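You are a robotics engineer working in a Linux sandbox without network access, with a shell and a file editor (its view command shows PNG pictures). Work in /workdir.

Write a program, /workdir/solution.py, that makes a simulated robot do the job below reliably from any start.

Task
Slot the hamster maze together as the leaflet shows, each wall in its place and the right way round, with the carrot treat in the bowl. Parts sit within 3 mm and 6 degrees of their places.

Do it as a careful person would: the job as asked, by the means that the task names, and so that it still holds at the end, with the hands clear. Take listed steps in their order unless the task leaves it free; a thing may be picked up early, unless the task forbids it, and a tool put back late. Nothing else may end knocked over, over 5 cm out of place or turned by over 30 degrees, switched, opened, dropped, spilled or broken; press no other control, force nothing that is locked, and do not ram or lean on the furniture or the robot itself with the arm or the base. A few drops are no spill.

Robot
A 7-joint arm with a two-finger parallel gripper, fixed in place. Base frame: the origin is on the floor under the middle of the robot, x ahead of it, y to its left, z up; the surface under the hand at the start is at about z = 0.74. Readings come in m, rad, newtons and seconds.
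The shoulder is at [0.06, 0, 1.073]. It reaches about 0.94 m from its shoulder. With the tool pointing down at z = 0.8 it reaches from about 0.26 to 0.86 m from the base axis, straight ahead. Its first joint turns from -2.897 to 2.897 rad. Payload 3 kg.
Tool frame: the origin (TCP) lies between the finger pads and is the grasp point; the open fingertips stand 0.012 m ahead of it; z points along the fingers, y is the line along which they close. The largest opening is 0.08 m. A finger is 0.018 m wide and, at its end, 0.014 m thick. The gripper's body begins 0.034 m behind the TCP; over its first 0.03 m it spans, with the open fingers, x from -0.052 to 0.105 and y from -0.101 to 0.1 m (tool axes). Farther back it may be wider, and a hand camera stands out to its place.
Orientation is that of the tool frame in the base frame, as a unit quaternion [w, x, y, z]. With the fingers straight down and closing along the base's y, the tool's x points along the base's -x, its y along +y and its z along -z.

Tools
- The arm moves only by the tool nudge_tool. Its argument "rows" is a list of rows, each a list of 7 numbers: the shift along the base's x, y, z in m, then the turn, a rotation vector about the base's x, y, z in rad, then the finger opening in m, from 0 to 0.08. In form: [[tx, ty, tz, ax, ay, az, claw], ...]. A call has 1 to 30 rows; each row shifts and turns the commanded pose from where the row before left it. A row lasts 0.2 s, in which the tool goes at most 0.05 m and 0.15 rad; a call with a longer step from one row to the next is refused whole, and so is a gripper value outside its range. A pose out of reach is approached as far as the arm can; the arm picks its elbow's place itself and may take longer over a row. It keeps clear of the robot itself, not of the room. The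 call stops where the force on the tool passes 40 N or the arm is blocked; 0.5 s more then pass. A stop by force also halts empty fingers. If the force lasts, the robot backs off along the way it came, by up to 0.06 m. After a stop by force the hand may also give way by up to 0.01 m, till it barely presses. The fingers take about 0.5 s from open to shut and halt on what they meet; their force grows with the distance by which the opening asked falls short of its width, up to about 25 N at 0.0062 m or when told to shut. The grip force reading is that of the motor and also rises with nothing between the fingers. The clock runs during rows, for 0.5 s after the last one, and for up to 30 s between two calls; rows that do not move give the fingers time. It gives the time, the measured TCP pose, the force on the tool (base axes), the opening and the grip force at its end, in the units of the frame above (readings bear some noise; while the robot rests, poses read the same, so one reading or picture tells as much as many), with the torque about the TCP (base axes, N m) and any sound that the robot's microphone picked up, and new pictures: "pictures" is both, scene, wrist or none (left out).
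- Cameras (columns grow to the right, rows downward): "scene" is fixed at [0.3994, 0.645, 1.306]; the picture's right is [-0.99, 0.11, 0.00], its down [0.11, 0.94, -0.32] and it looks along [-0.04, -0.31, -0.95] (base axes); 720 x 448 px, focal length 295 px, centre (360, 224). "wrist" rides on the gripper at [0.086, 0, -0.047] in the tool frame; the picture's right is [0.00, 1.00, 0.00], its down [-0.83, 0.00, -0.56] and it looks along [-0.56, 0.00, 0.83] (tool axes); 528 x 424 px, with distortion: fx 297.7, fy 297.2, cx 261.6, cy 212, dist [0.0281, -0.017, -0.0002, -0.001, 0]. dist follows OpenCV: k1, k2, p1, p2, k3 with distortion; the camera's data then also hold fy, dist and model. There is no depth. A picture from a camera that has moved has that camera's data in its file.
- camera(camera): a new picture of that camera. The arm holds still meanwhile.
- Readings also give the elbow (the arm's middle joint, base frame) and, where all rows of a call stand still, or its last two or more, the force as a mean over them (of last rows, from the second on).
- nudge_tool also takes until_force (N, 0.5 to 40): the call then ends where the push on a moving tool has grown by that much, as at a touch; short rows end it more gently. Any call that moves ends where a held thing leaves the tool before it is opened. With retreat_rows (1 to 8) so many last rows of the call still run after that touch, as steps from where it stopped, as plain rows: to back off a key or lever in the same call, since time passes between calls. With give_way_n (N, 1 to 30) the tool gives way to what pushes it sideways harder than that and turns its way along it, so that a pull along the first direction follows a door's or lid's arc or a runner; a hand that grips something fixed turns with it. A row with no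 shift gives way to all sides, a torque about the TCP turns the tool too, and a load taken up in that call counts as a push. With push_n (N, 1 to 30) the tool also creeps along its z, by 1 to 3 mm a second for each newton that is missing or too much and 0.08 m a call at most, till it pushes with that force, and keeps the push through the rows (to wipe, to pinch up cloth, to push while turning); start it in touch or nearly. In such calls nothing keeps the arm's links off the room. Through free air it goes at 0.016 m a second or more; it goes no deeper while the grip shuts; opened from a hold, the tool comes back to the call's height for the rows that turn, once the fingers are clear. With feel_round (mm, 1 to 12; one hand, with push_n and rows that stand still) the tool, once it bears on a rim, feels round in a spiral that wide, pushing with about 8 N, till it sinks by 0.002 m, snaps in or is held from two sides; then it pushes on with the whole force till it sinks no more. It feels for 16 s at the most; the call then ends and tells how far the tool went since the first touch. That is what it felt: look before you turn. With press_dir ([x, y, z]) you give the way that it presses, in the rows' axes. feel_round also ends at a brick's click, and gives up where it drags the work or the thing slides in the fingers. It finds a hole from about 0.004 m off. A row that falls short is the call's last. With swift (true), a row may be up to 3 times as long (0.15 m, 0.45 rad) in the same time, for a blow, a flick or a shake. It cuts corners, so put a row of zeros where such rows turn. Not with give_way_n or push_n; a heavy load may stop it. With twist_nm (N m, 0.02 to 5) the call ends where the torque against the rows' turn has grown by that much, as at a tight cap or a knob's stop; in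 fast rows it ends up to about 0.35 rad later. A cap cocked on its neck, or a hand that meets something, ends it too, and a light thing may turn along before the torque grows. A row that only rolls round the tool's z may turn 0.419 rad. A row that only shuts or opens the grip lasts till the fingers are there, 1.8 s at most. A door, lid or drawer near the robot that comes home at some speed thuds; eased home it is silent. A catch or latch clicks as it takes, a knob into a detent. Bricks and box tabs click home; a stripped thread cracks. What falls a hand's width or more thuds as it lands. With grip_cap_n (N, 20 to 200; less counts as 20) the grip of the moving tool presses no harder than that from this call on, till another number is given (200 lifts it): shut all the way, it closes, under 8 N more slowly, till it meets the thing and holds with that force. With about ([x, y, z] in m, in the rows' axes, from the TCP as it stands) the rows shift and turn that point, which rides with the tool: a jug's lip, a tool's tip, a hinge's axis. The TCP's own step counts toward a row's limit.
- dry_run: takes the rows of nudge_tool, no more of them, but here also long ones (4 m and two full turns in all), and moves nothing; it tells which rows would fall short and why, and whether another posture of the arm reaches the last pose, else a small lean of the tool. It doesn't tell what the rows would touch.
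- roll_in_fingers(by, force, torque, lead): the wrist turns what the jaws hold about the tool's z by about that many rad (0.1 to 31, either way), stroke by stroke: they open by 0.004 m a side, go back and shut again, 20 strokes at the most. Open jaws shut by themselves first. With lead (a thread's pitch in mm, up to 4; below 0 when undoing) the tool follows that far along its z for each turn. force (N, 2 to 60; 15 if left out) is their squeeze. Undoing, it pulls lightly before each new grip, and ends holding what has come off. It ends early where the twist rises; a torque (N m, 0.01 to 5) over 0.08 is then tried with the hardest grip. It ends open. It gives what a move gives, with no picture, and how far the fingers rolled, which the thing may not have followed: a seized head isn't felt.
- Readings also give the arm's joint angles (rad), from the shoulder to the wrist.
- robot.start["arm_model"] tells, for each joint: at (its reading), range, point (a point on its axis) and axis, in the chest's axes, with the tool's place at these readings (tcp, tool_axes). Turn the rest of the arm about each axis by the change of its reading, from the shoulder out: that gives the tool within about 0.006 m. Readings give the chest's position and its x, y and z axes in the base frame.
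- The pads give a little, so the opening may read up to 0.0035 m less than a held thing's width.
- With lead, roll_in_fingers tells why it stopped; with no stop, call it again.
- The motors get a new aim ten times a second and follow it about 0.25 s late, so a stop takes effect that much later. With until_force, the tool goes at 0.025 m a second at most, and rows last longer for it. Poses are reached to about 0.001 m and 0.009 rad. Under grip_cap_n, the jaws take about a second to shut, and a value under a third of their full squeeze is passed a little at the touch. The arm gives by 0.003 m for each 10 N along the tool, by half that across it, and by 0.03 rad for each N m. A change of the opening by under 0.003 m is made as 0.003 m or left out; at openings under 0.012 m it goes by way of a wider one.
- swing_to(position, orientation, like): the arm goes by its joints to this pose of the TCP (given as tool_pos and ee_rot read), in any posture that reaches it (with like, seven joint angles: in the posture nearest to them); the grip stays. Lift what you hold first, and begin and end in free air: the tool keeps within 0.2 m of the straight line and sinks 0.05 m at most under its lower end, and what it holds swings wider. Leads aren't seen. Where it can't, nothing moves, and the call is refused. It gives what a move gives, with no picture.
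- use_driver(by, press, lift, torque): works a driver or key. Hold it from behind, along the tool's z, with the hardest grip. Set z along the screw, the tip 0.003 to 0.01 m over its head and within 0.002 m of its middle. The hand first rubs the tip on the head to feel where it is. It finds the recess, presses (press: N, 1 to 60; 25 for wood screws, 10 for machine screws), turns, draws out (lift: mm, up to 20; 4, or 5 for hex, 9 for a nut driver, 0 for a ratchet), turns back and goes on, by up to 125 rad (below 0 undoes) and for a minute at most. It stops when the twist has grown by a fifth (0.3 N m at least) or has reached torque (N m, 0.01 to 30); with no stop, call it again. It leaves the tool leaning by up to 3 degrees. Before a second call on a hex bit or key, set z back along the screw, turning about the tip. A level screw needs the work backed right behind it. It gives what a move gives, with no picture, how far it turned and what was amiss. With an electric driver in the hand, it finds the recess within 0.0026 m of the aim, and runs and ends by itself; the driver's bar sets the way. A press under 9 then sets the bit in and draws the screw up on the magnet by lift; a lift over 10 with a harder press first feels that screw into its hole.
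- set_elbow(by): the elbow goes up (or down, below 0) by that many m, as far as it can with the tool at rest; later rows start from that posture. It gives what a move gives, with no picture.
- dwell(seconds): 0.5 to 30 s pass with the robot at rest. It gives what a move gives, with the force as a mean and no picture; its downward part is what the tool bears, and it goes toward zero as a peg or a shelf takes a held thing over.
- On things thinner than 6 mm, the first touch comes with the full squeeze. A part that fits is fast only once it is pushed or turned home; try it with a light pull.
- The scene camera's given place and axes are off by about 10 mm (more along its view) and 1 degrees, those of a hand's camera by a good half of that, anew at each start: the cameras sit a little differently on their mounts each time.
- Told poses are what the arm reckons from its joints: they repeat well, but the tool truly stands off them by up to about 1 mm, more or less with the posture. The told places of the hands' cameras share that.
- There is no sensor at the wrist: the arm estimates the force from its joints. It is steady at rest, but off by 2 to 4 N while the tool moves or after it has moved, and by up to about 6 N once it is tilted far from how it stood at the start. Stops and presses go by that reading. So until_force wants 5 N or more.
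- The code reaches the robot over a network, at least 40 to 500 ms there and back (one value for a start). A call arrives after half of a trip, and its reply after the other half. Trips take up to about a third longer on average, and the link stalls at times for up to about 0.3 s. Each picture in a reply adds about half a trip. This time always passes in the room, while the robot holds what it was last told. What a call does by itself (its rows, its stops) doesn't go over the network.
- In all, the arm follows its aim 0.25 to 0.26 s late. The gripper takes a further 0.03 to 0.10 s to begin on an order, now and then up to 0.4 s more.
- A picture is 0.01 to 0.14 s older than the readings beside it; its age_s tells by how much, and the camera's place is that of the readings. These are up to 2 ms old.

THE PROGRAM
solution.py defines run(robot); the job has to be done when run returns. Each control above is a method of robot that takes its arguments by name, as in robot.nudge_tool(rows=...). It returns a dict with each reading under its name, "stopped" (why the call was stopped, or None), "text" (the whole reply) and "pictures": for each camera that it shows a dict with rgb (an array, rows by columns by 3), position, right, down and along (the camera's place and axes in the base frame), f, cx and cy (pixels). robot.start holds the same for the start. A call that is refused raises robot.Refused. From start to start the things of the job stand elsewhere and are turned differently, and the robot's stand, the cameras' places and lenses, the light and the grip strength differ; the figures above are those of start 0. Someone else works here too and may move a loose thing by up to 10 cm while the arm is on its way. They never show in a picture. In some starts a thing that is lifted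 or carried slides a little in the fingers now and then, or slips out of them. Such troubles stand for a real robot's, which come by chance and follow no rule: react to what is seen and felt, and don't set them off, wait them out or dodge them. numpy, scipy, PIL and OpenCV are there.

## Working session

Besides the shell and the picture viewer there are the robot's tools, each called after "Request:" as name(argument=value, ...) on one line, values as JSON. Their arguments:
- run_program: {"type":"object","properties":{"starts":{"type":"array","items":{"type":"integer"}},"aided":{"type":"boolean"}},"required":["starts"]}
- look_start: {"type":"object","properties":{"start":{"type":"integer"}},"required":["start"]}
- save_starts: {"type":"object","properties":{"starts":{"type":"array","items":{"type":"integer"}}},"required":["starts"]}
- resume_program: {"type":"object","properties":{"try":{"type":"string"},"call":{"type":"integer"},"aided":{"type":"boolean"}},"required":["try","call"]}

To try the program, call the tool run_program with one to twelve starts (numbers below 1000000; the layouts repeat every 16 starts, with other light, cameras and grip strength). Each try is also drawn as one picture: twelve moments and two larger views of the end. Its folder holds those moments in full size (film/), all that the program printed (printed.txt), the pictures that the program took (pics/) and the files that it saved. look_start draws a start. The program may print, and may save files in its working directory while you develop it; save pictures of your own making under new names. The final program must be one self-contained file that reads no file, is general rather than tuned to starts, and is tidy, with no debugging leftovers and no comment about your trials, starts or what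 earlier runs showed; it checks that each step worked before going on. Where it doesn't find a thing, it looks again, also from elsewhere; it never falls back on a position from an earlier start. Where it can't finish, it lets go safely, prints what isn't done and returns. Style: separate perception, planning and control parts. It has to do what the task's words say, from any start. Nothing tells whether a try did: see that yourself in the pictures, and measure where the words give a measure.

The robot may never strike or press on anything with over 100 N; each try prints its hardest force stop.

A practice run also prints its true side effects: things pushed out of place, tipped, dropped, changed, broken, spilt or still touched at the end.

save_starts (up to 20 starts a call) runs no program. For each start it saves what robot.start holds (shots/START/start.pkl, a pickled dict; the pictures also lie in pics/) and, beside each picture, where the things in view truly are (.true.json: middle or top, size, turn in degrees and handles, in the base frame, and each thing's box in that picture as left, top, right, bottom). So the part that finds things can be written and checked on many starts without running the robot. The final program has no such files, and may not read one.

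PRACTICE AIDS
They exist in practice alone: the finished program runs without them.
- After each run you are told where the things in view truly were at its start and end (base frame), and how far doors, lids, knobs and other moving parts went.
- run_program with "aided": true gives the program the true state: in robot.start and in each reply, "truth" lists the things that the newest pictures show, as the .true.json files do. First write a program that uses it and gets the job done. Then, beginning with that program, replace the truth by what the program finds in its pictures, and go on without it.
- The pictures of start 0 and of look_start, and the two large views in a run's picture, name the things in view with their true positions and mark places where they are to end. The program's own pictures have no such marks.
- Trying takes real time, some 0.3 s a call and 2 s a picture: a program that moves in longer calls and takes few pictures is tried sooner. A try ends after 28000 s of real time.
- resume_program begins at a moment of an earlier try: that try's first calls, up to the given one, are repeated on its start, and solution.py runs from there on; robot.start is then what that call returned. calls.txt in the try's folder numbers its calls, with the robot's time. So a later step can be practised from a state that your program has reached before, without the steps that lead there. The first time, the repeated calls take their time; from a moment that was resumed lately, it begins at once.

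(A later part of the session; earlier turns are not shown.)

Request:
run_program(starts=[190,195,196,197,198,199,200,201,202,203,204,205])

```text
start 190: the program ran to its end; ended at 539 s after 333 calls; force stops 0; side effects: none; picture: runs/054_start190/film.png
truly, at the start (base frame, m): green long wall middle [0.388, 0.496, 0.79], turned -45.0 degrees; yellow long wall middle [0.459, 0.566, 0.79], turned -45.0 degrees; blue long wall middle [0.353, 0.46, 0.79], turned -45.0 degrees; brown long wall middle [0.424, 0.531, 0.79], turned -45.0 degrees; brown cross wall middle [0.769, 0.122, 0.784], turned -45.0 degrees; red cross wall middle [0.832, 0.059, 0.784], turned -45.0 degrees; white cross wall middle [0.737, 0.154, 0.784], turned -45.0 degrees; pink cross wall middle [0.8, 0.091, 0.784], turned -45.0 degrees; brown cross wall middle [0.864, 0.027, 0.784], turned -45.0 degrees; green marker post middle [0.263, 0.451, 0.809], turned -45.0 degrees; red marker post middle [0.305, 0.409, 0.809], turned -45.0 degrees; treat bowl middle [0.321, 0.338, 0.762], turned -21.0 degrees; carrot treat middle [0.518, 0.069, 0.747], turned 143.0 degrees; maze floor middle [0.595, 0.274, 0.757], turned -45.0 degrees; hamster maze work board middle [0.571, 0.278, 0.752], turned -45.0 degrees
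truly, at the end (base frame, m): green long wall middle [0.539, 0.218, 0.794], turned -45.0 degrees; yellow long wall middle [0.581, 0.261, 0.794], turned -45.0 degrees; blue long wall middle [0.624, 0.303, 0.794], turned -45.0 degrees; brown long wall middle [0.666, 0.345, 0.794], turned -45.0 degrees; brown cross wall middle [0.687, 0.197, 0.8], turned -45.0 degrees; red cross wall middle [0.56, 0.324, 0.8], turned -45.0 degrees; white cross wall middle [0.603, 0.282, 0.8], turned -45.0 degrees; pink cross wall middle [0.645, 0.24, 0.8], turned -45.0 degrees; brown cross wall middle [0.518, 0.366, 0.8], turned -45.0 degrees; green marker post middle [0.428, 0.286, 0.813], turned -103.0 degrees; red marker post middle [0.581, 0.133, 0.813], turned -101.0 degrees; treat bowl middle [0.624, 0.175, 0.766], turned 9.0 degrees; carrot treat middle [0.622, 0.174, 0.765], turned 135.0 degrees; maze floor middle [0.595, 0.274, 0.757], turned -45.0 degrees; hamster maze work board middle [0.571, 0.278, 0.752], turned -45.0 degrees; leaflet middle [0.837, 0.446, 0.873], turned -46.0 degrees
#333 The maze is complete.
calls [30, 25, 24, 22, 20, 20, 25, 21, 22, 22, 21, 30, 26] pics 116 real 771

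start 195: the program ran to its end; ended at 637 s after 356 calls; force stops 0; side effects: none; picture: runs/054_start195/film.png
truly, at the start (base frame, m): green long wall middle [0.388, 0.566, 0.79], turned -45.0 degrees; yellow long wall middle [0.459, 0.637, 0.79], turned -45.0 degrees; blue long wall middle [0.353, 0.531, 0.79], turned -45.0 degrees; brown long wall middle [0.424, 0.602, 0.79], turned -45.0 degrees; brown cross wall middle [0.769, 0.193, 0.784], turned -45.0 degrees; red cross wall middle [0.832, 0.129, 0.784], turned -45.0 degrees; white cross wall middle [0.737, 0.225, 0.784], turned -45.0 degrees; pink cross wall middle [0.8, 0.161, 0.784], turned -45.0 degrees; brown cross wall middle [0.864, 0.098, 0.784], turned -45.0 degrees; green marker post middle [0.263, 0.522, 0.809], turned -45.0 degrees; red marker post middle [0.305, 0.479, 0.809], turned -45.0 degrees; treat bowl middle [0.311, 0.359, 0.758], turned -20.0 degrees; carrot treat middle [0.624, 0.034, 0.747], turned -176.0 degrees; maze floor middle [0.595, 0.344, 0.757], turned -45.0 degrees; hamster maze work board middle [0.571, 0.349, 0.752], turned -45.0 degrees
truly, at the end (base frame, m): green long wall middle [0.539, 0.289, 0.794], turned -45.0 degrees; yellow long wall middle [0.582, 0.331, 0.794], turned -45.0 degrees; blue long wall middle [0.624, 0.374, 0.794], turned -45.0 degrees; brown long wall middle [0.667, 0.416, 0.794], turned -45.0 degrees; brown cross wall middle [0.688, 0.268, 0.8], turned -45.0 degrees; red cross wall middle [0.561, 0.395, 0.8], turned -45.0 degrees; white cross wall middle [0.603, 0.353, 0.8], turned -45.0 degrees; pink cross wall middle [0.645, 0.31, 0.8], turned -45.0 degrees; brown cross wall middle [0.518, 0.438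, 0.8], turned -45.0 degrees; green marker post middle [0.428, 0.356, 0.813], turned -107.0 degrees; red marker post middle [0.582, 0.204, 0.813], turned -101.0 degrees; treat bowl middle [0.624, 0.246, 0.766], turned 28.0 degrees; carrot treat middle [0.624, 0.245, 0.765], turned 143.0 degrees; maze floor middle [0.595, 0.345, 0.757], turned -45.0 degrees; hamster maze work board middle [0.571, 0.349, 0.752], turned -45.0 degrees; leaflet middle [0.786, 0.563, 0.873], turned -45.0 degrees
#108 brown long wall: it slid in the fingers
#356 The maze is complete.
calls [28, 25, 24, 49, 20, 21, 25, 21, 21, 21, 21, 30, 26] pics 127 real 917

start 196: the program ran to its end; ended at 609 s after 314 calls; force stops 0; side effects: none; picture: runs/054_start196/film.png
truly, at the start (base frame, m): green long wall middle [0.459, 0.496, 0.79], turned -45.0 degrees; yellow long wall middle [0.53, 0.566, 0.79], turned -45.0 degrees; blue long wall middle [0.424, 0.46, 0.79], turned -45.0 degrees; brown long wall middle [0.494, 0.531, 0.79], turned -45.0 degrees; brown cross wall middle [0.839, 0.122, 0.784], turned -45.0 degrees; red cross wall middle [0.903, 0.059, 0.784], turned -45.0 degrees; white cross wall middle [0.808, 0.154, 0.784], turned -45.0 degrees; pink cross wall middle [0.871, 0.091, 0.784], turned -45.0 degrees; brown cross wall middle [0.935, 0.027, 0.784], turned -45.0 degrees; green marker post middle [0.334, 0.451, 0.809], turned -45.0 degrees; red marker post middle [0.376, 0.409, 0.809], turned -45.0 degrees; treat bowl middle [0.453, 0.305, 0.762], turned -140.0 degrees; carrot treat middle [0.733, 0.112, 0.756], turned -51.0 degrees; hamster maze work board middle [0.641, 0.278, 0.752], turned -45.0 degrees; maze floor middle [0.665,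 0.274, 0.757], turned -45.0 degrees
truly, at the end (base frame, m): green long wall middle [0.611, 0.218, 0.794], turned -45.0 degrees; yellow long wall middle [0.653, 0.261, 0.794], turned -45.0 degrees; blue long wall middle [0.696, 0.303, 0.794], turned -45.0 degrees; brown long wall middle [0.738, 0.346, 0.794], turned -45.0 degrees; brown cross wall middle [0.84, 0.122, 0.784], turned -45.0 degrees; red cross wall middle [0.632, 0.324, 0.8], turned -45.0 degrees; white cross wall middle [0.674, 0.282, 0.8], turned -45.0 degrees; pink cross wall middle [0.871, 0.09, 0.784], turned -45.0 degrees; brown cross wall middle [0.825, 0.141, 0.789], turned -45.0 degrees; green marker post middle [0.334, 0.451, 0.809], turned -45.0 degrees; red marker post middle [0.376, 0.409, 0.809], turned -45.0 degrees; treat bowl middle [0.694, 0.175, 0.766], turned -79.0 degrees; carrot treat middle [0.693, 0.175, 0.765], turned -46.0 degrees; maze floor middle [0.666, 0.273, 0.757], turned -45.0 degrees; hamster maze work board middle [0.641, 0.278, 0.752], turned -45.0 degrees; leaflet middle [0.888, 0.497, 0.873], turned -40.0 degrees
#296 brown cross wall: it slipped out of the fingers
#310 brown cross wall: the brown cross wall was not found
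#314 Not in place: brown cross wall, brown cross wall, pink cross wall, red post, green post.
calls [31, 24, 25, 21, 17, 21, 25, 74, 51] pics 110 real 894

start 197: the program ran to its end; ended at 745 s after 399 calls; force stops 0; side effects: none; picture: runs/054_start197/film.png
truly, at the start (base frame, m): green long wall middle [0.424, 0.531, 0.79], turned -45.0 degrees; yellow long wall middle [0.494, 0.602, 0.79], turned -45.0 degrees; blue long wall middle [0.388, 0.496, 0.79], turned -45.0 degrees; brown long wall middle [0.459, 0.566, 0.79], turned -45.0 degrees; brown cross wall middle [0.804, 0.158, 0.784], turned -45.0 degrees; red cross wall middle [0.868, 0.094, 0.784], turned -45.0 degrees; white cross wall middle [0.772, 0.189, 0.784], turned -45.0 degrees; pink cross wall middle [0.836, 0.126, 0.784], turned -45.0 degrees; brown cross wall middle [0.899, 0.062, 0.784], turned -45.0 degrees; green marker post middle [0.298, 0.486, 0.809], turned -45.0 degrees; red marker post middle [0.341, 0.444, 0.809], turned -45.0 degrees; treat bowl middle [0.326, 0.337, 0.757], turned 36.0 degrees; carrot treat middle [0.639, 0.058, 0.756], turned -175.0 degrees; maze floor middle [0.63, 0.309, 0.757], turned -45.0 degrees; hamster maze work board middle [0.606, 0.313, 0.752], turned -45.0 degrees
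truly, at the end (base frame, m): green long wall middle [0.575, 0.254, 0.794], turned -45.0 degrees; yellow long wall middle [0.617, 0.296, 0.794], turned -45.0 degrees; blue long wall middle [0.66, 0.339, 0.794], turned -45.0 degrees; brown long wall middle [0.702, 0.381, 0.794], turned -45.0 degrees; brown cross wall middle [0.723, 0.233, 0.8], turned -45.0 degrees; red cross wall middle [0.596, 0.36, 0.8], turned 135.0 degrees; white cross wall middle [0.638, 0.318, 0.8], turned -45.0 degrees; pink cross wall middle [0.68, 0.275, 0.8], turned -45.0 degrees; brown cross wall middle [0.554, 0.402, 0.8], turned -45.0 degrees; green marker post middle [0.464, 0.321, 0.813], turned -104.0 degrees; red marker post middle [0.617, 0.168, 0.813], turned -103.0 degrees; treat bowl middle [0.66, 0.211, 0.766], turned 78.0 degrees; carrot treat middle [0.659, 0.21, 0.765], turned -135.0 degrees; maze floor middle [0.63, 0.309, 0.757], turned -45.0 degrees; hamster maze work board middle [0.606, 0.313, 0.752], turned -45.0 degrees; leaflet middle [0.867, 0.498, 0.873], turned -51.0 degrees
#197 red cross wall: it slid in the fingers
#198 red cross wall: it slipped out of the fingers
#399 The maze is complete.
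calls [28, 24, 25, 21, 20, 21, 25, 89, 20, 21, 21, 32, 27] pics 136 real 1030

start 198: the program ran to its end; ended at 604 s after 311 calls; force stops 0; side effects: none; picture: runs/054_start198/film.png
truly, at the start (base frame, m): green long wall middle [0.424, 0.531, 0.79], turned -45.0 degrees; yellow long wall middle [0.494, 0.602, 0.79], turned -45.0 degrees; blue long wall middle [0.388, 0.496, 0.79], turned -45.0 degrees; brown long wall middle [0.459, 0.566, 0.79], turned -45.0 degrees; brown cross wall middle [0.804, 0.158, 0.784], turned -45.0 degrees; red cross wall middle [0.868, 0.094, 0.784], turned -45.0 degrees; white cross wall middle [0.772, 0.189, 0.784], turned -45.0 degrees; pink cross wall middle [0.836, 0.126, 0.784], turned -45.0 degrees; brown cross wall middle [0.899, 0.062, 0.784], turned -45.0 degrees; green marker post middle [0.298, 0.486, 0.809], turned -45.0 degrees; red marker post middle [0.341, 0.444, 0.809], turned -45.0 degrees; treat bowl middle [0.317, 0.345, 0.757], turned 131.0 degrees; carrot treat middle [0.622, 0.081, 0.756], turned 142.0 degrees; hamster maze work board middle [0.606, 0.313, 0.752], turned -45.0 degrees; maze floor middle [0.63, 0.309, 0.757], turned -45.0 degrees
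truly, at the end (base frame, m): green long wall middle [0.575, 0.253, 0.794], turned -45.0 degrees; yellow long wall middle [0.617, 0.295, 0.794], turned -45.0 degrees; blue long wall middle [0.659, 0.338, 0.794], turned -45.0 degrees; brown long wall middle [0.702, 0.38, 0.794], turned -45.0 degrees; brown cross wall middle [0.553, 0.402, 0.8], turned -45.0 degrees; red cross wall middle [0.596, 0.358, 0.8], turned -45.0 degrees; white cross wall middle [0.638, 0.317, 0.8], turned -45.0 degrees; pink cross wall middle [0.681, 0.273, 0.8], turned -45.0 degrees; brown cross wall middle [0.723, 0.232, 0.8], turned -45.0 degrees; green marker post middle [0.464, 0.321, 0.813], turned -104.0 degrees; red marker post middle [0.617, 0.168, 0.813], turned -104.0 degrees; treat bowl middle [0.659, 0.21, 0.766], turned 171.0 degrees; carrot treat middle [0.659, 0.21, 0.765], turned 135.0 degrees; maze floor middle [0.63, 0.309, 0.757], turned -45.0 degrees; hamster maze work board middle [0.606, 0.313, 0.752], turned -45.0 degrees; leaflet middle [0.834, 0.507, 0.873], turned -49.0 degrees
#311 The maze is complete.
calls [29, 24, 22, 20, 18, 20, 23, 21, 18, 21, 22, 22, 26] pics 110 real 827

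start 199: the program ran to its end; ended at 593 s after 351 calls; force stops 0; side effects: none; picture: runs/054_start199/film.png
truly, at the start (base frame, m): green long wall middle [0.388, 0.566, 0.79], turned -45.0 degrees; yellow long wall middle [0.459, 0.637, 0.79], turned -45.0 degrees; blue long wall middle [0.353, 0.531, 0.79], turned -45.0 degrees; brown long wall middle [0.424, 0.602, 0.79], turned -45.0 degrees; brown cross wall middle [0.769, 0.193, 0.784], turned -45.0 degrees; red cross wall middle [0.832, 0.129, 0.784], turned -45.0 degrees; white cross wall middle [0.737, 0.225, 0.784], turned -45.0 degrees; pink cross wall middle [0.8, 0.161, 0.784], turned -45.0 degrees; brown cross wall middle [0.864, 0.098, 0.784], turned -45.0 degrees; green marker post middle [0.263, 0.522, 0.809], turned -45.0 degrees; red marker post middle [0.305, 0.479, 0.809], turned -45.0 degrees; treat bowl middle [0.35, 0.445, 0.762], turned 90.0 degrees; carrot treat middle [0.618, 0.075, 0.756], turned -4.0 degrees
truly, at the end (base frame, m): green long wall middle [0.539, 0.289, 0.794], turned -45.0 degrees; yellow long wall middle [0.581, 0.331, 0.794], turned -45.0 degrees; blue long wall middle [0.624, 0.373, 0.794], turned -45.0 degrees; brown long wall middle [0.667, 0.416, 0.794], turned -45.0 degrees; brown cross wall middle [0.518, 0.438, 0.8], turned -45.0 degrees; red cross wall middle [0.561, 0.395, 0.8], turned -45.0 degrees; white cross wall middle [0.603, 0.352, 0.8], turned -45.0 degrees; pink cross wall middle [0.645, 0.31, 0.8], turned -45.0 degrees; brown cross wall middle [0.688, 0.267, 0.8], turned -45.0 degrees; green marker post middle [0.429, 0.356, 0.813], turned -107.0 degrees; red marker post middle [0.581, 0.204, 0.813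], turned -101.0 degrees; treat bowl middle [0.624, 0.246, 0.766], turned -15.0 degrees; carrot treat middle [0.624, 0.246, 0.765], turned 44.0 degrees; maze floor middle [0.595, 0.344, 0.757], turned -45.0 degrees; hamster maze work board middle [0.571, 0.349, 0.752], turned -45.0 degrees; leaflet middle [0.807, 0.573, 0.873], turned -41.0 degrees
#141 green long wall: it slipped out of the fingers
#351 The maze is complete.
calls [30, 25, 36, 20, 40, 22, 25, 21, 21, 21, 18, 22, 26] pics 122 real 851

start 200: the program ran to its end; ended at 573 s after 332 calls; force stops 0; side effects: none; picture: runs/054_start200/film.png
truly, at the start (base frame, m): green long wall middle [0.424, 0.531, 0.79], turned -45.0 degrees; yellow long wall middle [0.494, 0.602, 0.79], turned -45.0 degrees; blue long wall middle [0.388, 0.496, 0.79], turned -45.0 degrees; brown long wall middle [0.459, 0.566, 0.79], turned -45.0 degrees; brown cross wall middle [0.804, 0.158, 0.784], turned -45.0 degrees; red cross wall middle [0.868, 0.094, 0.784], turned -45.0 degrees; white cross wall middle [0.772, 0.189, 0.784], turned -45.0 degrees; pink cross wall middle [0.836, 0.126, 0.784], turned -45.0 degrees; brown cross wall middle [0.899, 0.062, 0.784], turned -45.0 degrees; green marker post middle [0.298, 0.486, 0.809], turned -45.0 degrees; red marker post middle [0.341, 0.444, 0.809], turned -45.0 degrees; treat bowl middle [0.346, 0.383, 0.762], turned 90.0 degrees; carrot treat middle [0.607, 0.127, 0.756], turned -9.0 degrees
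truly, at the end (base frame, m): green long wall middle [0.574, 0.253, 0.794], turned -45.0 degrees; yellow long wall middle [0.617, 0.296, 0.794], turned -45.0 degrees; blue long wall middle [0.659, 0.338, 0.794], turned -45.0 degrees; brown long wall middle [0.702, 0.381, 0.794], turned -45.0 degrees; brown cross wall middle [0.554, 0.402, 0.8], turned -45.0 degrees; red cross wall middle [0.596, 0.36, 0.8], turned -45.0 degrees; white cross wall middle [0.638, 0.317, 0.8], turned -45.0 degrees; pink cross wall middle [0.681, 0.275, 0.8], turned -45.0 degrees; brown cross wall middle [0.723, 0.232, 0.8], turned -45.0 degrees; green marker post middle [0.464, 0.321, 0.813], turned -101.0 degrees; red marker post middle [0.616, 0.168, 0.813], turned -102.0 degrees; treat bowl middle [0.659, 0.21, 0.766], turned 135.0 degrees; carrot treat middle [0.66, 0.209, 0.765], turned -55.0 degrees; maze floor middle [0.63, 0.309, 0.757], turned -45.0 degrees; hamster maze work board middle [0.606, 0.313, 0.752], turned -45.0 degrees; leaflet middle [0.852, 0.479, 0.873], turned -49.0 degrees
#332 The maze is complete.
calls [30, 25, 23, 20, 20, 19, 25, 21, 22, 21, 22, 22, 37] pics 116 real 799

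start 201: the program ran to its end; ended at 702 s after 425 calls; force stops 0; side effects: none; picture: runs/054_start201/film.png
truly, at the start (base frame, m): green long wall middle [0.317, 0.566, 0.79], turned -45.0 degrees; yellow long wall middle [0.388, 0.637, 0.79], turned -45.0 degrees; blue long wall middle [0.282, 0.531, 0.79], turned -45.0 degrees; brown long wall middle [0.353, 0.602, 0.79], turned -45.0 degrees; brown cross wall middle [0.698, 0.193, 0.784], turned -45.0 degrees; red cross wall middle [0.762, 0.129, 0.784], turned -45.0 degrees; white cross wall middle [0.666, 0.225, 0.784], turned -45.0 degrees; pink cross wall middle [0.73, 0.161, 0.784], turned -45.0 degrees; brown cross wall middle [0.793, 0.098, 0.784], turned -45.0 degrees; green marker post middle [0.192, 0.522, 0.809], turned -45.0 degrees; red marker post middle [0.235, 0.479, 0.809], turned -45.0 degrees; treat bowl middle [0.286, 0.403, 0.762], turned -91.0 degrees; carrot treat middle [0.572, 0.018, 0.747], turned -101.0 degrees
truly, at the end (base frame, m): green long wall middle [0.468, 0.289, 0.794], turned -45.0 degrees; yellow long wall middle [0.511, 0.331, 0.794], turned -45.0 degrees; blue long wall middle [0.554, 0.373, 0.794], turned -45.0 degrees; brown long wall middle [0.596, 0.416, 0.794], turned -45.0 degrees; brown cross wall middle [0.447, 0.438, 0.8], turned -45.0 degrees; red cross wall middle [0.49, 0.395, 0.8], turned -45.0 degrees; white cross wall middle [0.532, 0.352, 0.8], turned -45.0 degrees; pink cross wall middle [0.575, 0.31, 0.8], turned -45.0 degrees; brown cross wall middle [0.617, 0.267, 0.8], turned -45.0 degrees; green marker post middle [0.358, 0.357, 0.814], turned -124.0 degrees; red marker post middle [0.511, 0.204, 0.813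], turned -122.0 degrees; treat bowl middle [0.553, 0.246, 0.766], turned -90.0 degrees; carrot treat middle [0.553, 0.245, 0.765], turned 127.0 degrees; maze floor middle [0.524, 0.344, 0.757], turned -45.0 degrees; hamster maze work board middle [0.5, 0.349, 0.752], turned -45.0 degrees; leaflet middle [0.733, 0.601, 0.873], turned -33.0 degrees
#109 brown long wall: it slipped out of the fingers
#128 brown long wall: it slid in the fingers
#244 red cross wall: the fingers met something at the red cross wall
#282 brown cross wall: it slid in the fingers
#425 The maze is complete.
calls [27, 27, 24, 69, 24, 21, 26, 33, 48, 22, 22, 22, 36] pics 147 real 938

start 202: the program ran to its end; ended at 647 s after 329 calls; force stops 0; side effects: none; picture: runs/054_start202/film.png
truly, at the start (base frame, m): green long wall middle [0.353, 0.531, 0.79], turned -45.0 degrees; yellow long wall middle [0.424, 0.602, 0.79], turned -45.0 degrees; blue long wall middle [0.317, 0.496, 0.79], turned -45.0 degrees; brown long wall middle [0.388, 0.566, 0.79], turned -45.0 degrees; brown cross wall middle [0.733, 0.158, 0.784], turned -45.0 degrees; red cross wall middle [0.797, 0.094, 0.784], turned -45.0 degrees; white cross wall middle [0.701, 0.189, 0.784], turned -45.0 degrees; pink cross wall middle [0.765, 0.126, 0.784], turned -45.0 degrees; brown cross wall middle [0.829, 0.062, 0.784], turned -45.0 degrees; green marker post middle [0.228, 0.486, 0.809], turned -45.0 degrees; red marker post middle [0.27, 0.444, 0.809], turned -45.0 degrees; treat bowl middle [0.335, 0.339, 0.762], turned -148.0 degrees; carrot treat middle [0.53, 0.091, 0.756], turned -59.0 degrees
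truly, at the end (base frame, m): green long wall middle [0.503, 0.253, 0.794], turned -45.0 degrees; yellow long wall middle [0.546, 0.296, 0.794], turned -45.0 degrees; blue long wall middle [0.588, 0.338, 0.794], turned -45.0 degrees; brown long wall middle [0.631, 0.38, 0.794], turned -45.0 degrees; brown cross wall middle [0.482, 0.402, 0.8], turned -45.0 degrees; red cross wall middle [0.525, 0.359, 0.8], turned -45.0 degrees; white cross wall middle [0.567, 0.317, 0.8], turned -45.0 degrees; pink cross wall middle [0.609, 0.275, 0.8], turned -45.0 degrees; brown cross wall middle [0.652, 0.232, 0.8], turned -45.0 degrees; green marker post middle [0.393, 0.321, 0.813], turned -108.0 degrees; red marker post middle [0.546, 0.168, 0.813], turned -103.0 degrees; treat bowl middle [0.588, 0.211, 0.766], turned -165.0 degrees; carrot treat middle [0.587, 0.212, 0.765], turned -46.0 degrees; maze floor middle [0.559, 0.309, 0.757], turned -45.0 degrees; hamster maze work board middle [0.535, 0.313, 0.752], turned -45.0 degrees; leaflet middle [0.793, 0.509, 0.873], turned -35.0 degrees
#229 brown cross wall: it slipped out of the fingers
#329 The maze is complete.
calls [27, 26, 21, 20, 21, 21, 26, 18, 18, 37, 21, 21, 27] pics 116 real 847

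start 203: the program ran to its end; ended at 736 s after 404 calls; force stops 0; side effects: none; picture: runs/054_start203/film.png
truly, at the start (base frame, m): green long wall middle [0.317, 0.566, 0.79], turned -45.0 degrees; yellow long wall middle [0.388, 0.637, 0.79], turned -45.0 degrees; blue long wall middle [0.282, 0.531, 0.79], turned -45.0 degrees; brown long wall middle [0.353, 0.602, 0.79], turned -45.0 degrees; brown cross wall middle [0.698, 0.193, 0.784], turned -45.0 degrees; red cross wall middle [0.762, 0.129, 0.784], turned -45.0 degrees; white cross wall middle [0.666, 0.225, 0.784], turned -45.0 degrees; pink cross wall middle [0.73, 0.161, 0.784], turned -45.0 degrees; brown cross wall middle [0.793, 0.098, 0.784], turned -45.0 degrees; green marker post middle [0.192, 0.522, 0.809], turned -45.0 degrees; red marker post middle [0.235, 0.479, 0.809], turned -45.0 degrees; treat bowl middle [0.256, 0.433, 0.762], turned -34.0 degrees; carrot treat middle [0.477, 0.153, 0.756], turned -30.0 degrees; maze floor middle [0.524, 0.344, 0.757], turned -45.0 degrees; hamster maze work board middle [0.5, 0.349, 0.752], turned -45.0 degrees
truly, at the end (base frame, m): green long wall middle [0.469, 0.289, 0.794], turned -45.0 degrees; yellow long wall middle [0.511, 0.332, 0.794], turned -45.0 degrees; blue long wall middle [0.554, 0.374, 0.794], turned -45.0 degrees; brown long wall middle [0.596, 0.416, 0.794], turned -45.0 degrees; brown cross wall middle [0.698, 0.193, 0.784], turned -45.0 degrees; red cross wall middle [0.49, 0.395, 0.8], turned -45.0 degrees; white cross wall middle [0.532, 0.353, 0.8], turned -45.0 degrees; pink cross wall middle [0.73, 0.161, 0.784], turned -45.0 degrees; brown cross wall middle [0.822, 0.071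, 0.754], turned 135.0 degrees; green marker post middle [0.192, 0.522, 0.809], turned -45.0 degrees; red marker post middle [0.235, 0.479, 0.809], turned -45.0 degrees; treat bowl middle [0.552, 0.246, 0.766], turned -139.0 degrees; carrot treat middle [0.554, 0.246, 0.765], turned -45.0 degrees; maze floor middle [0.524, 0.344, 0.757], turned -45.0 degrees; hamster maze work board middle [0.5, 0.349, 0.752], turned -45.0 degrees; leaflet middle [0.767, 0.503, 0.873], turned -40.0 degrees
#223 brown cross wall: it slipped out of the fingers
#238 brown cross wall: the brown cross wall is not in the fingers
#255 brown cross wall: the brown cross wall is not in the fingers
#271 brown cross wall: the brown cross wall is not in the fingers
#287 brown cross wall: the brown cross wall is not in the fingers
#302 brown cross wall: the brown cross wall is not in the fingers
#319 brown cross wall: the brown cross wall is not in the fingers
#335 brown cross wall: the brown cross wall is not in the fingers
#352 brown cross wall: the brown cross wall is not in the fingers
#368 brown cross wall: the brown cross wall is not in the fingers
#385 brown cross wall: the brown cross wall is not in the fingers
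#400 brown cross wall: the brown cross wall is not in the fingers
#404 Not in place: brown cross wall, brown cross wall, pink cross wall, red post, green post.
calls [33, 25, 25, 20, 21, 21, 26, 21, 187] pics 133 real 779

start 204: the program ran to its end; ended at 549 s after 320 calls; force stops 0; side effects: none; picture: runs/054_start204/film.png
truly, at the start (base frame, m): green long wall middle [0.353, 0.602, 0.79], turned -45.0 degrees; yellow long wall middle [0.424, 0.672, 0.79], turned -45.0 degrees; blue long wall middle [0.317, 0.566, 0.79], turned -45.0 degrees; brown long wall middle [0.388, 0.637, 0.79], turned -45.0 degrees; brown cross wall middle [0.733, 0.228, 0.784], turned -45.0 degrees; red cross wall middle [0.797, 0.165, 0.784], turned -45.0 degrees; white cross wall middle [0.701, 0.26, 0.784], turned -45.0 degrees; pink cross wall middle [0.765, 0.197, 0.784], turned -45.0 degrees; brown cross wall middle [0.829, 0.133, 0.784], turned -45.0 degrees; green marker post middle [0.228, 0.557, 0.809], turned -45.0 degrees; red marker post middle [0.27, 0.515, 0.809], turned -45.0 degrees; treat bowl middle [0.329, 0.421, 0.762], turned -72.0 degrees; carrot treat middle [0.537, 0.176, 0.756], turned 49.0 degrees; maze floor middle [0.559, 0.38, 0.757], turned -45.0 degrees; hamster maze work board middle [0.535, 0.384, 0.752], turned -45.0 degrees
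truly, at the end (base frame, m): green long wall middle [0.503, 0.323, 0.794], turned -45.0 degrees; yellow long wall middle [0.546, 0.366, 0.794], turned -45.0 degrees; blue long wall middle [0.588, 0.408, 0.794], turned -45.0 degrees; brown long wall middle [0.631, 0.45, 0.794], turned -45.0 degrees; brown cross wall middle [0.652, 0.302, 0.8], turned -45.0 degrees; red cross wall middle [0.525, 0.429, 0.8], turned -45.0 degrees; white cross wall middle [0.567, 0.387, 0.8], turned -45.0 degrees; pink cross wall middle [0.61, 0.344, 0.8], turned -45.0 degrees; brown cross wall middle [0.482, 0.472, 0.8], turned -45.0 degrees; green marker post middle [0.393, 0.392, 0.814], turned -122.0 degrees; red marker post middle [0.546, 0.239, 0.813], turned -122.0 degrees; treat bowl middle [0.589, 0.281, 0.766], turned -72.0 degrees; carrot treat middle [0.588, 0.281, 0.765], turned 45.0 degrees; maze floor middle [0.559, 0.38, 0.757], turned -45.0 degrees; hamster maze work board middle [0.535, 0.384, 0.752], turned -45.0 degrees; leaflet middle [0.772, 0.631, 0.873], turned -48.0 degrees
#320 The maze is complete.
calls [27, 25, 25, 20, 21, 21, 26, 21, 22, 18, 20, 22, 27] pics 113 real 748

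start 205: the program ran to its end; ended at 635 s after 342 calls; force stops 0; side effects: none; picture: runs/054_start205/film.png
truly, at the start (base frame, m): green long wall middle [0.625, 0.226, 0.79], turned -90.0 degrees; yellow long wall middle [0.725, 0.226, 0.79], turned -90.0 degrees; blue long wall middle [0.575, 0.226, 0.79], turned -90.0 degrees; brown long wall middle [0.675, 0.226, 0.79], turned -90.0 degrees; brown cross wall middle [0.63, -0.307, 0.784], turned -90.0 degrees; red cross wall middle [0.63, -0.397, 0.784], turned -90.0 degrees; white cross wall middle [0.63, -0.262, 0.784], turned -90.0 degrees; pink cross wall middle [0.63, -0.352, 0.784], turned -90.0 degrees; brown cross wall middle [0.63, -0.442, 0.784], turned -90.0 degrees; green marker post middle [0.505, 0.283, 0.809], turned -90.0 degrees; red marker post middle [0.505, 0.223, 0.809], turned -90.0 degrees; treat bowl middle [0.482, 0.169, 0.762], turned -143.0 degrees; carrot treat middle [0.418, -0.195, 0.747], turned 121.0 degrees; maze floor middle [0.614, -0.077, 0.757], turned -90.0 degrees; hamster maze work board middle [0.6, -0.057, 0.752], turned -90.0 degrees
truly, at the end (base frame, m): green long wall middle [0.535, -0.077, 0.794], turned -90.0 degrees; yellow long wall middle [0.595, -0.077, 0.794], turned -90.0 degrees; blue long wall middle [0.655, -0.077, 0.794], turned -90.0 degrees; brown long wall middle [0.715, -0.077, 0.794], turned -90.0 degrees; brown cross wall middle [0.626, -0.197, 0.8], turned -90.0 degrees; red cross wall middle [0.625, -0.017, 0.8], turned -90.0 degrees; white cross wall middle [0.625, -0.077, 0.8], turned -90.0 degrees; pink cross wall middle [0.625, -0.137, 0.8], turned -90.0 degrees; brown cross wall middle [0.625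, 0.043, 0.8], turned -90.0 degrees; green marker post middle [0.505, 0.049, 0.813], turned -167.0 degrees; red marker post middle [0.505, -0.167, 0.813], turned -169.0 degrees; treat bowl middle [0.565, -0.167, 0.766], turned -113.0 degrees; carrot treat middle [0.564, -0.168, 0.77], turned 167.0 degrees; maze floor middle [0.614, -0.077, 0.757], turned -90.0 degrees; hamster maze work board middle [0.6, -0.057, 0.752], turned -90.0 degrees; leaflet middle [0.923, -0.162, 0.873], turned -95.0 degrees
#342 The maze is complete.
calls [27, 25, 24, 21, 21, 20, 23, 23, 21, 19, 24, 42, 26] pics 118 real 832
```

```bash
cd /workdir; mkdir -p old; cp -r src old/src_ctx13a; tail -40 runs/054_start196/log.txt | cut -c1-220; echo; grep -n "" runs/054_start203/log.txt | sed -n '/#22[0-9]/,/#256/p' | cut -c1-220 | head -80
```

```text
  sight c[185.2  16.6  36.3] yaw 90.0 roll 0.0 pitch 0.1 
   #277 nudge t527 at[184.8 -33.7  60.8] off[-0.9 -0.4 -1.1] [-0.3  0.1 -0.1] F[ 0.6 -0.7  0.4] gap 4.0 q3 0.52 w-0.3,0.4 
  sight c[184.7  15.3  37.4] yaw 90.0 roll 0.0 pitch 0.1 
   #279 nudge t529 at[185.2 -32.6  60.5] off[-0.9 -0.  -0.9] [-0.2  0.1 -0. ] F[ 0.2 -0.1  0. ] gap 4.0 q3 0.52 w-0.3,0.4 
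   #280 nudge t532 at[185.  -32.3  42.3] off[-1.   0.2  5. ] [-0.2  0.1 -0. ] F[ 0.6 -0.4  0.7] gap 4.0 q3 0.50 w-0.3,0.4 TOUCH
  sight c[184.9  16.6  19.2] yaw 90.0 roll -0.0 pitch -0.2 
  rises [-0.2  0.6]
   #282 nudge t534 at[185.1 -32.4  42.2] off[ 0.1 -0.1 -0.1] [0. 0. 0.] F[ 0.  -0.4 -0. ] gap 13.0 q3 0.50 w-0.3,0.4 
   #283 nudge t535 at[185.  -32.8  81.7] off[-0.  -0.4 -0.6] [-0.  0. -0.] F[ 0.9 -0.9 -0.8] gap 13.0 q3 0.54 w-0.3,0.5 
   #284 nudge t538 at[206.7 -80.2 300.6] off[ 0.  -0.7 -0. ] [ 0.1 -0.  -0.1] F[-1.3 -0.8 -0.1] gap 13.0 q3 0.57 w-0.2,1.6 
   #286 nudge t541 at[ 30.2   9.7 308.4] off[ 0.3 -0.7 -0.2] [ 0.1 -0.1  0. ] F[ 0.5 -0.2 -0.7] gap 13.0 q3 0.43 w-0.6,1.8 
 overview pics 100 101
   #288 nudge t545 at[226.3  -0.7 146.3] off[ 0.5 -0.7 -0.9] [-0.2 -0.2 -0.1] F[ 0.4 -1.1  0.2] gap 13.0 q3 0.29 w-0.3,1.2 
 in slot pic102 [185.   17.2 -16. ]
 take c[185.   17.2  19. ] yaw 90.0 roll 0.0 pitch -0.0 hold [ 0.  0. 59.] lean -0 
   #290 nudge t550 at[185.   16.2  83.8] off[-0.  -1.  -1.2] [ 0.2 -0.  -0. ] F[ 0.1 -1.  -0.7] gap 23.9 q3 0.53 w-0.5,1.1 
   #291 nudge t552 at[185.8  17.7  85.1] off[0.8 0.4 0.1] [ 0.2 -0.  -0. ] F[-0.3 -1.  -0.4] gap 23.9 q3 0.53 w-0.5,1.1 
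   #292 nudge t554 at[185.7  16.8  43.5] off[ 0.7 -0.4  0.5] [ 0.2 -0.  -0. ] F[-0.6 -0.3 -0.5] gap 23.9 q3 0.50 w-0.5,1.0 
   #293 nudge t555 at[185.5  16.8  43.5] off[ 0.5 -0.4  0.5] [0.3 0.1 0.1] F[-1.8 -0.  -0.5] gap 4.0 q3 0.51 w-0.5,1.0 
   #295 nudge t557 at[185.5  16.8  57.7] off[ 0.5 -0.4 -0.3] [ 0.2 -0.  -0. ] F[ 0.1 -0.8 -0.6] gap 4.0 q3 0.51 w-0.5,1.0 
   #296 nudge t558 at[185.5  16.8 169.9] off[305.5   5.9  -9.6] [-0. -0. -0.] F[ 1.1 -0.4  1.2] gap 0.0 q3 0.57 w-0.5,1.2 row 5: the held thing left the tool; the comm
>> brown cross wall: it slipped out of the fingers
   #297 nudge t559 at[185.6  16.9 170.2] off[0.1 0.1 0.3] [0. 0. 0.] F[ 1.2 -0.2  1.3] gap 20.0 q3 0.57 w-0.5,1.2 
   #298 nudge t560 at[185.6  16.9 170.2] off[0.1 0.1 0.3] [ 0.  0. -0.] F[ 1.3 -0.3  1.3] gap 20.0 q3 0.57 w-0.5,1.2 
   #299 nudge t563 at[206.7 -79.  300.3] off[ 0.   0.6 -0.3] [-0.2 -0.3 -0.1] F[-0.9 -0.8 -0.2] gap 20.0 q3 0.66 w-0.2,1.7 
   #301 nudge t566 at[ 29.5  10.8 308.8] off[-0.4  0.4  0.2] [ 0.1  0.1 -0.2] F[ 0.8 -1.1 -1.1] gap 20.0 q3 0.50 w-0.7,1.8 
 overview pics 104 105
 search pic105 c[210.5   9.7  63.3] yaw 90.7 roll 115.4 pitch -0.6
   #303 nudge t575 at[166.  -57.7 241.6] off[ 0.1 -0.5 -0.3] [ 0.2  0.1 -0.2] F[-0.2 -0.5  0.6] gap 20.0 q3 0.65 w-0.7,0.7 
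   #305 nudge t578 at[ 195.  -100.9  241.9] off[-0.4  0.   0. ] [-0.2  0.   0. ] F[-1.1 -0.1 -0.3] gap 20.0 q3 0.68 w-0.3,1.7 
 locate pic107 0.23 c[193.3  20.7  65.1] yaw 89.4 roll 101.8 pitch -3.8
   #307 nudge t590 at[114.3   2.1 241.8] off[ 0.1  0.2 -0.1] [-0.  -0.2  0.1] F[ 0.   0.1 -0.3] gap 20.0 q3 0.33 w-0.5,1.6 
   #309 nudge t593 at[215.4 -70.2 242. ] off[-0.3  0.4  0.1] [ 0.1 -0.2 -0.1] F[-1.4 -0.4  1. ] gap 20.0 q3 0.62 w0.0,0.9 
 locate pic109 0.24 c[208.6   8.5  70.8] yaw 90.4 roll -40.7 pitch -0.6
>> brown cross wall: the brown cross wall was not found
   #311 nudge t603 at[215.4 -70.3 242. ] off[-0.2  0.4  0.1] [ 0.1 -0.2 -0.1] F[-1.3 -0.4  1. ] gap 40.0 q3 0.62 w0.0,0.9 
   #312 nudge t604 at[215.4 -70.3 242. ] off[-0.2  0.4  0.1] [ 0.1 -0.2 -0.1] F[-1.3 -0.4  1. ] gap 40.0 q3 0.62 w0.0,0.9 
   #313 nudge t607 at[  0.1 -29.7 225.2] off[0.1 0.7 0.8] [ 0.  -0.3  0.1] F[-0.6 -1.1 -1.1] gap 40.0 q3 0.71 w-0.4,1.3 
   #314 set_e t608 at[ -0.4 -30.2 225.1] off[-0.4  0.1  0.7] [ 0.1 -0.2  0. ] F[ 0.4 -0.8 -0.8] gap 40.0 q3 0.56 w-0.3,1.3  out of reach, approached as far as the arm can: row 1
>> Not in place: brown cross wall, brown cross wall, pink cross wall, red post, green post.

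259:   #220 nudge t393 at[364.8  16.1  34.1] off[-0.2  0.   0.1] [-0.  -0.4  0.1] F[2.1 0.1 0. ] gap 4.0 q3 0.36 w-0.4,0.9 
260:   #222 nudge t395 at[363.3  15.7  48.7] off[-1.7 -0.4 -0.3] [-0.2 -0.2  0.1] F[ 0.6 -0.3 -1.5] gap 4.0 q3 0.37 w-0.4,0.9 
261:   #223 nudge t396 at[349.   15.4 175.4] off[469.    4.1   5.2] [-0.1 -0.3 -0. ] F[-0.6 -0.1 -0.8] gap 0.0 q3 0.41 w-0.3,1.1 row 6: the held thing left the tool; the comm heard: thud
262:>> brown cross wall: it slipped out of the fingers
263:   #224 nudge t398 at[348.7  15.7 175.6] off[-0.3  0.3  0.2] [ 0.1 -0.   0.1] F[-0.4 -0.1 -0.5] gap 20.0 q3 0.41 w-0.3,1.1 
264:   #225 nudge t398 at[348.7  15.7 175.5] off[-0.3  0.3  0.1] [ 0.1 -0.   0.1] F[-0.4 -0.1 -0.6] gap 20.0 q3 0.41 w-0.3,1.1 
265:   #226 nudge t401 at[216.1 -67.9 300.6] off[-0.  0. -0.] [ 0.   0.1 -0.2] F[ 0.8  0.7 -1.3] gap 20.0 q3 0.57 w0.1,1.4 
266:   #228 nudge t404 at[ 41.6  37.8 308.3] off[ 0.1 -0.3 -0.3] [-0.  -0.2 -0.2] F[ 1.3 -0.1 -0.3] gap 20.0 q3 0.56 w-0.5,1.7 
267: overview pics 78 79
268:   #230 nudge t408 at[215.8 -67.8 301.1] off[-0.4  0.1  0.5] [-0.  -0.1 -0.1] F[-1.   0.1  0.6] gap 20.0 q3 0.60 w0.1,1.4 
269:   #232 nudge t411 at[ 41.5  38.  308.1] off[-0.  -0.1 -0.5] [ 0.1  0.3 -0.1] F[ 0.4 -1.1 -1.7] gap 20.0 q3 0.58 w-0.5,1.7 
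270: overview pics 80 81
271:   #234 nudge t416 at[225.6  -0.8 146.5] off[-0.2 -0.8 -0.7] [-0.1 -0.1  0. ] F[-1.3  1.3  0.4] gap 20.0 q3 0.34 w-0.2,0.9 
272: in slot pic82 [365.   52.5 -16. ]
273: found pic82 c[365.   52.5  19. ] yaw 90.0 roll 0.0 pitch -0.0 
274: take c[365.   52.5  19. ] yaw 90.0 roll 0.0 pitch -0.0 hold [ 0.  0. 50.] lean -0 
275:   #236 nudge t421 at[365.2  51.9  75.3] off[ 0.2 -0.6 -0.7] [ 0.2 -0.1  0.1] F[-0.4  1.4  0.8] gap 24.0 q3 0.50 w-0.5,1.1 
276:   #237 nudge t423 at[364.8  51.7  33.3] off[-0.2 -0.8 -0.7] [ 0.2 -0.1  0.1] F[1.3 0.9 2.5] gap 24.0 q3 0.48 w-0.5,1.0 
277:   #238 nudge t424 at[364.8  51.7  33.4] off[-0.2 -0.8 -0.6] [ 0.2 -0.1  0.1] F[1.3 1.1 2.4] gap 0.0 q3 0.48 w-0.5,1.0 
278:>> brown cross wall: the brown cross wall is not in the fingers
279:   #239 nudge t425 at[364.8  51.7  33.3] off[-0.2 -0.8 -0.7] [ 0.2 -0.1  0.1] F[1.3 0.9 2.4] gap 20.0 q3 0.48 w-0.5,1.0 
280:   #240 nudge t427 at[364.5  52.1 159.7] off[-0.5 -0.4 -0.3] [ 0.2 -0.1  0.1] F[ 0.6  1.2 -0.7] gap 20.0 q3 0.51 w-0.4,1.2 
281:   #241 nudge t430 at[215.9 -68.  299.8] off[-0.3 -0.  -0.8] [ 0.1 -0.3 -0.1] F[ 0.1  0.9 -1.6] gap 20.0 q3 0.80 w-0.0,1.3 
282:   #242 set_e t431 at[215.9 -67.8 299.9] off[-0.3  0.1 -0.7] [ 0.2 -0.2 -0.1] F[ 0.8  0.8 -0.4] gap 20.0 q3 0.54 w0.1,1.3  out of reach, approached as far as the arm can: row 1
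283:   #244 nudge t434 at[ 41.4  38.1 307.7] off[-0.1 -0.  -0.9] [-0.1 -0.1 -0.2] F[ 2.3 -2.3 -1.5] gap 20.0 q3 0.54 w-0.5,1.7 
284: overview pics 83 84
285:   #246 nudge t438 at[216.  -68.5 299.8] off[-0.2 -0.5 -0.8] [0.  0.  0.1] F[-0.4  0.4  0.3] gap 20.0 q3 0.51 w0.1,1.4 
286:   #248 nudge t441 at[ 41.2  38.2 307.6] off[-0.3  0.  -1. ] [ 0.3  0.  -0. ] F[ 0.9 -1.1 -2. ] gap 20.0 q3 0.52 w-0.5,1.7 
287: overview pics 85 86
288:   #250 nudge t446 at[225.3  -0.8 145.8] off[-0.5 -0.8 -1.4] [ 0.  -0.1  0. ] F[-0.9  0.2 -0.3] gap 20.0 q3 0.28 w-0.2,0.8 
289:   #251 nudge t447 at[226.1  -0.4 147.1] off[ 0.3 -0.4 -0.1] [ 0.  -0.1  0. ] F[-1.5 -0.2 -0.6] gap 20.0 q3 0.28 w-0.2,0.9 
290: in slot pic87 [365.  34. -16.]
291: found pic87 c[365.  34.  19.] yaw 90.0 roll 0.0 pitch -0.0 
292: take c[365.  34.  19.] yaw 90.0 roll 0.0 pitch -0.0 hold [ 0.  0. 50.] lean -0 
293:   #253 nudge t452 at[365.6  34.2  76.2] off[0.6 0.2 0.2] [ 0.1 -0.  -0.2] F[-0.4  0.4 -0. ] gap 24.0 q3 0.44 w-0.4,1.0 
294:   #254 nudge t454 at[365.1  34.3  33.9] off[ 0.1  0.3 -0.1] [ 0.2 -0.1 -0.2] F[0.4 0.4 0.7] gap 24.0 q3 0.44 w-0.5,1.0 
295:   #255 nudge t456 at[365.1  34.3  34. ] off[ 0.1  0.3 -0. ] [ 0.2 -0.1 -0.2] F[0.4 0.5 0.5] gap 0.0 q3 0.44 w-0.5,1.0 
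296:>> brown cross wall: the brown cross wall is not in the fingers
297:   #256 nudge t457 at[365.1  34.3  34. ] off[ 0.1  0.3 -0. ] [ 0.2 -0.1 -0.2] F[0.4 0.4 0.5] gap 20.0 q3 0.44 w-0.5,1.0 
```

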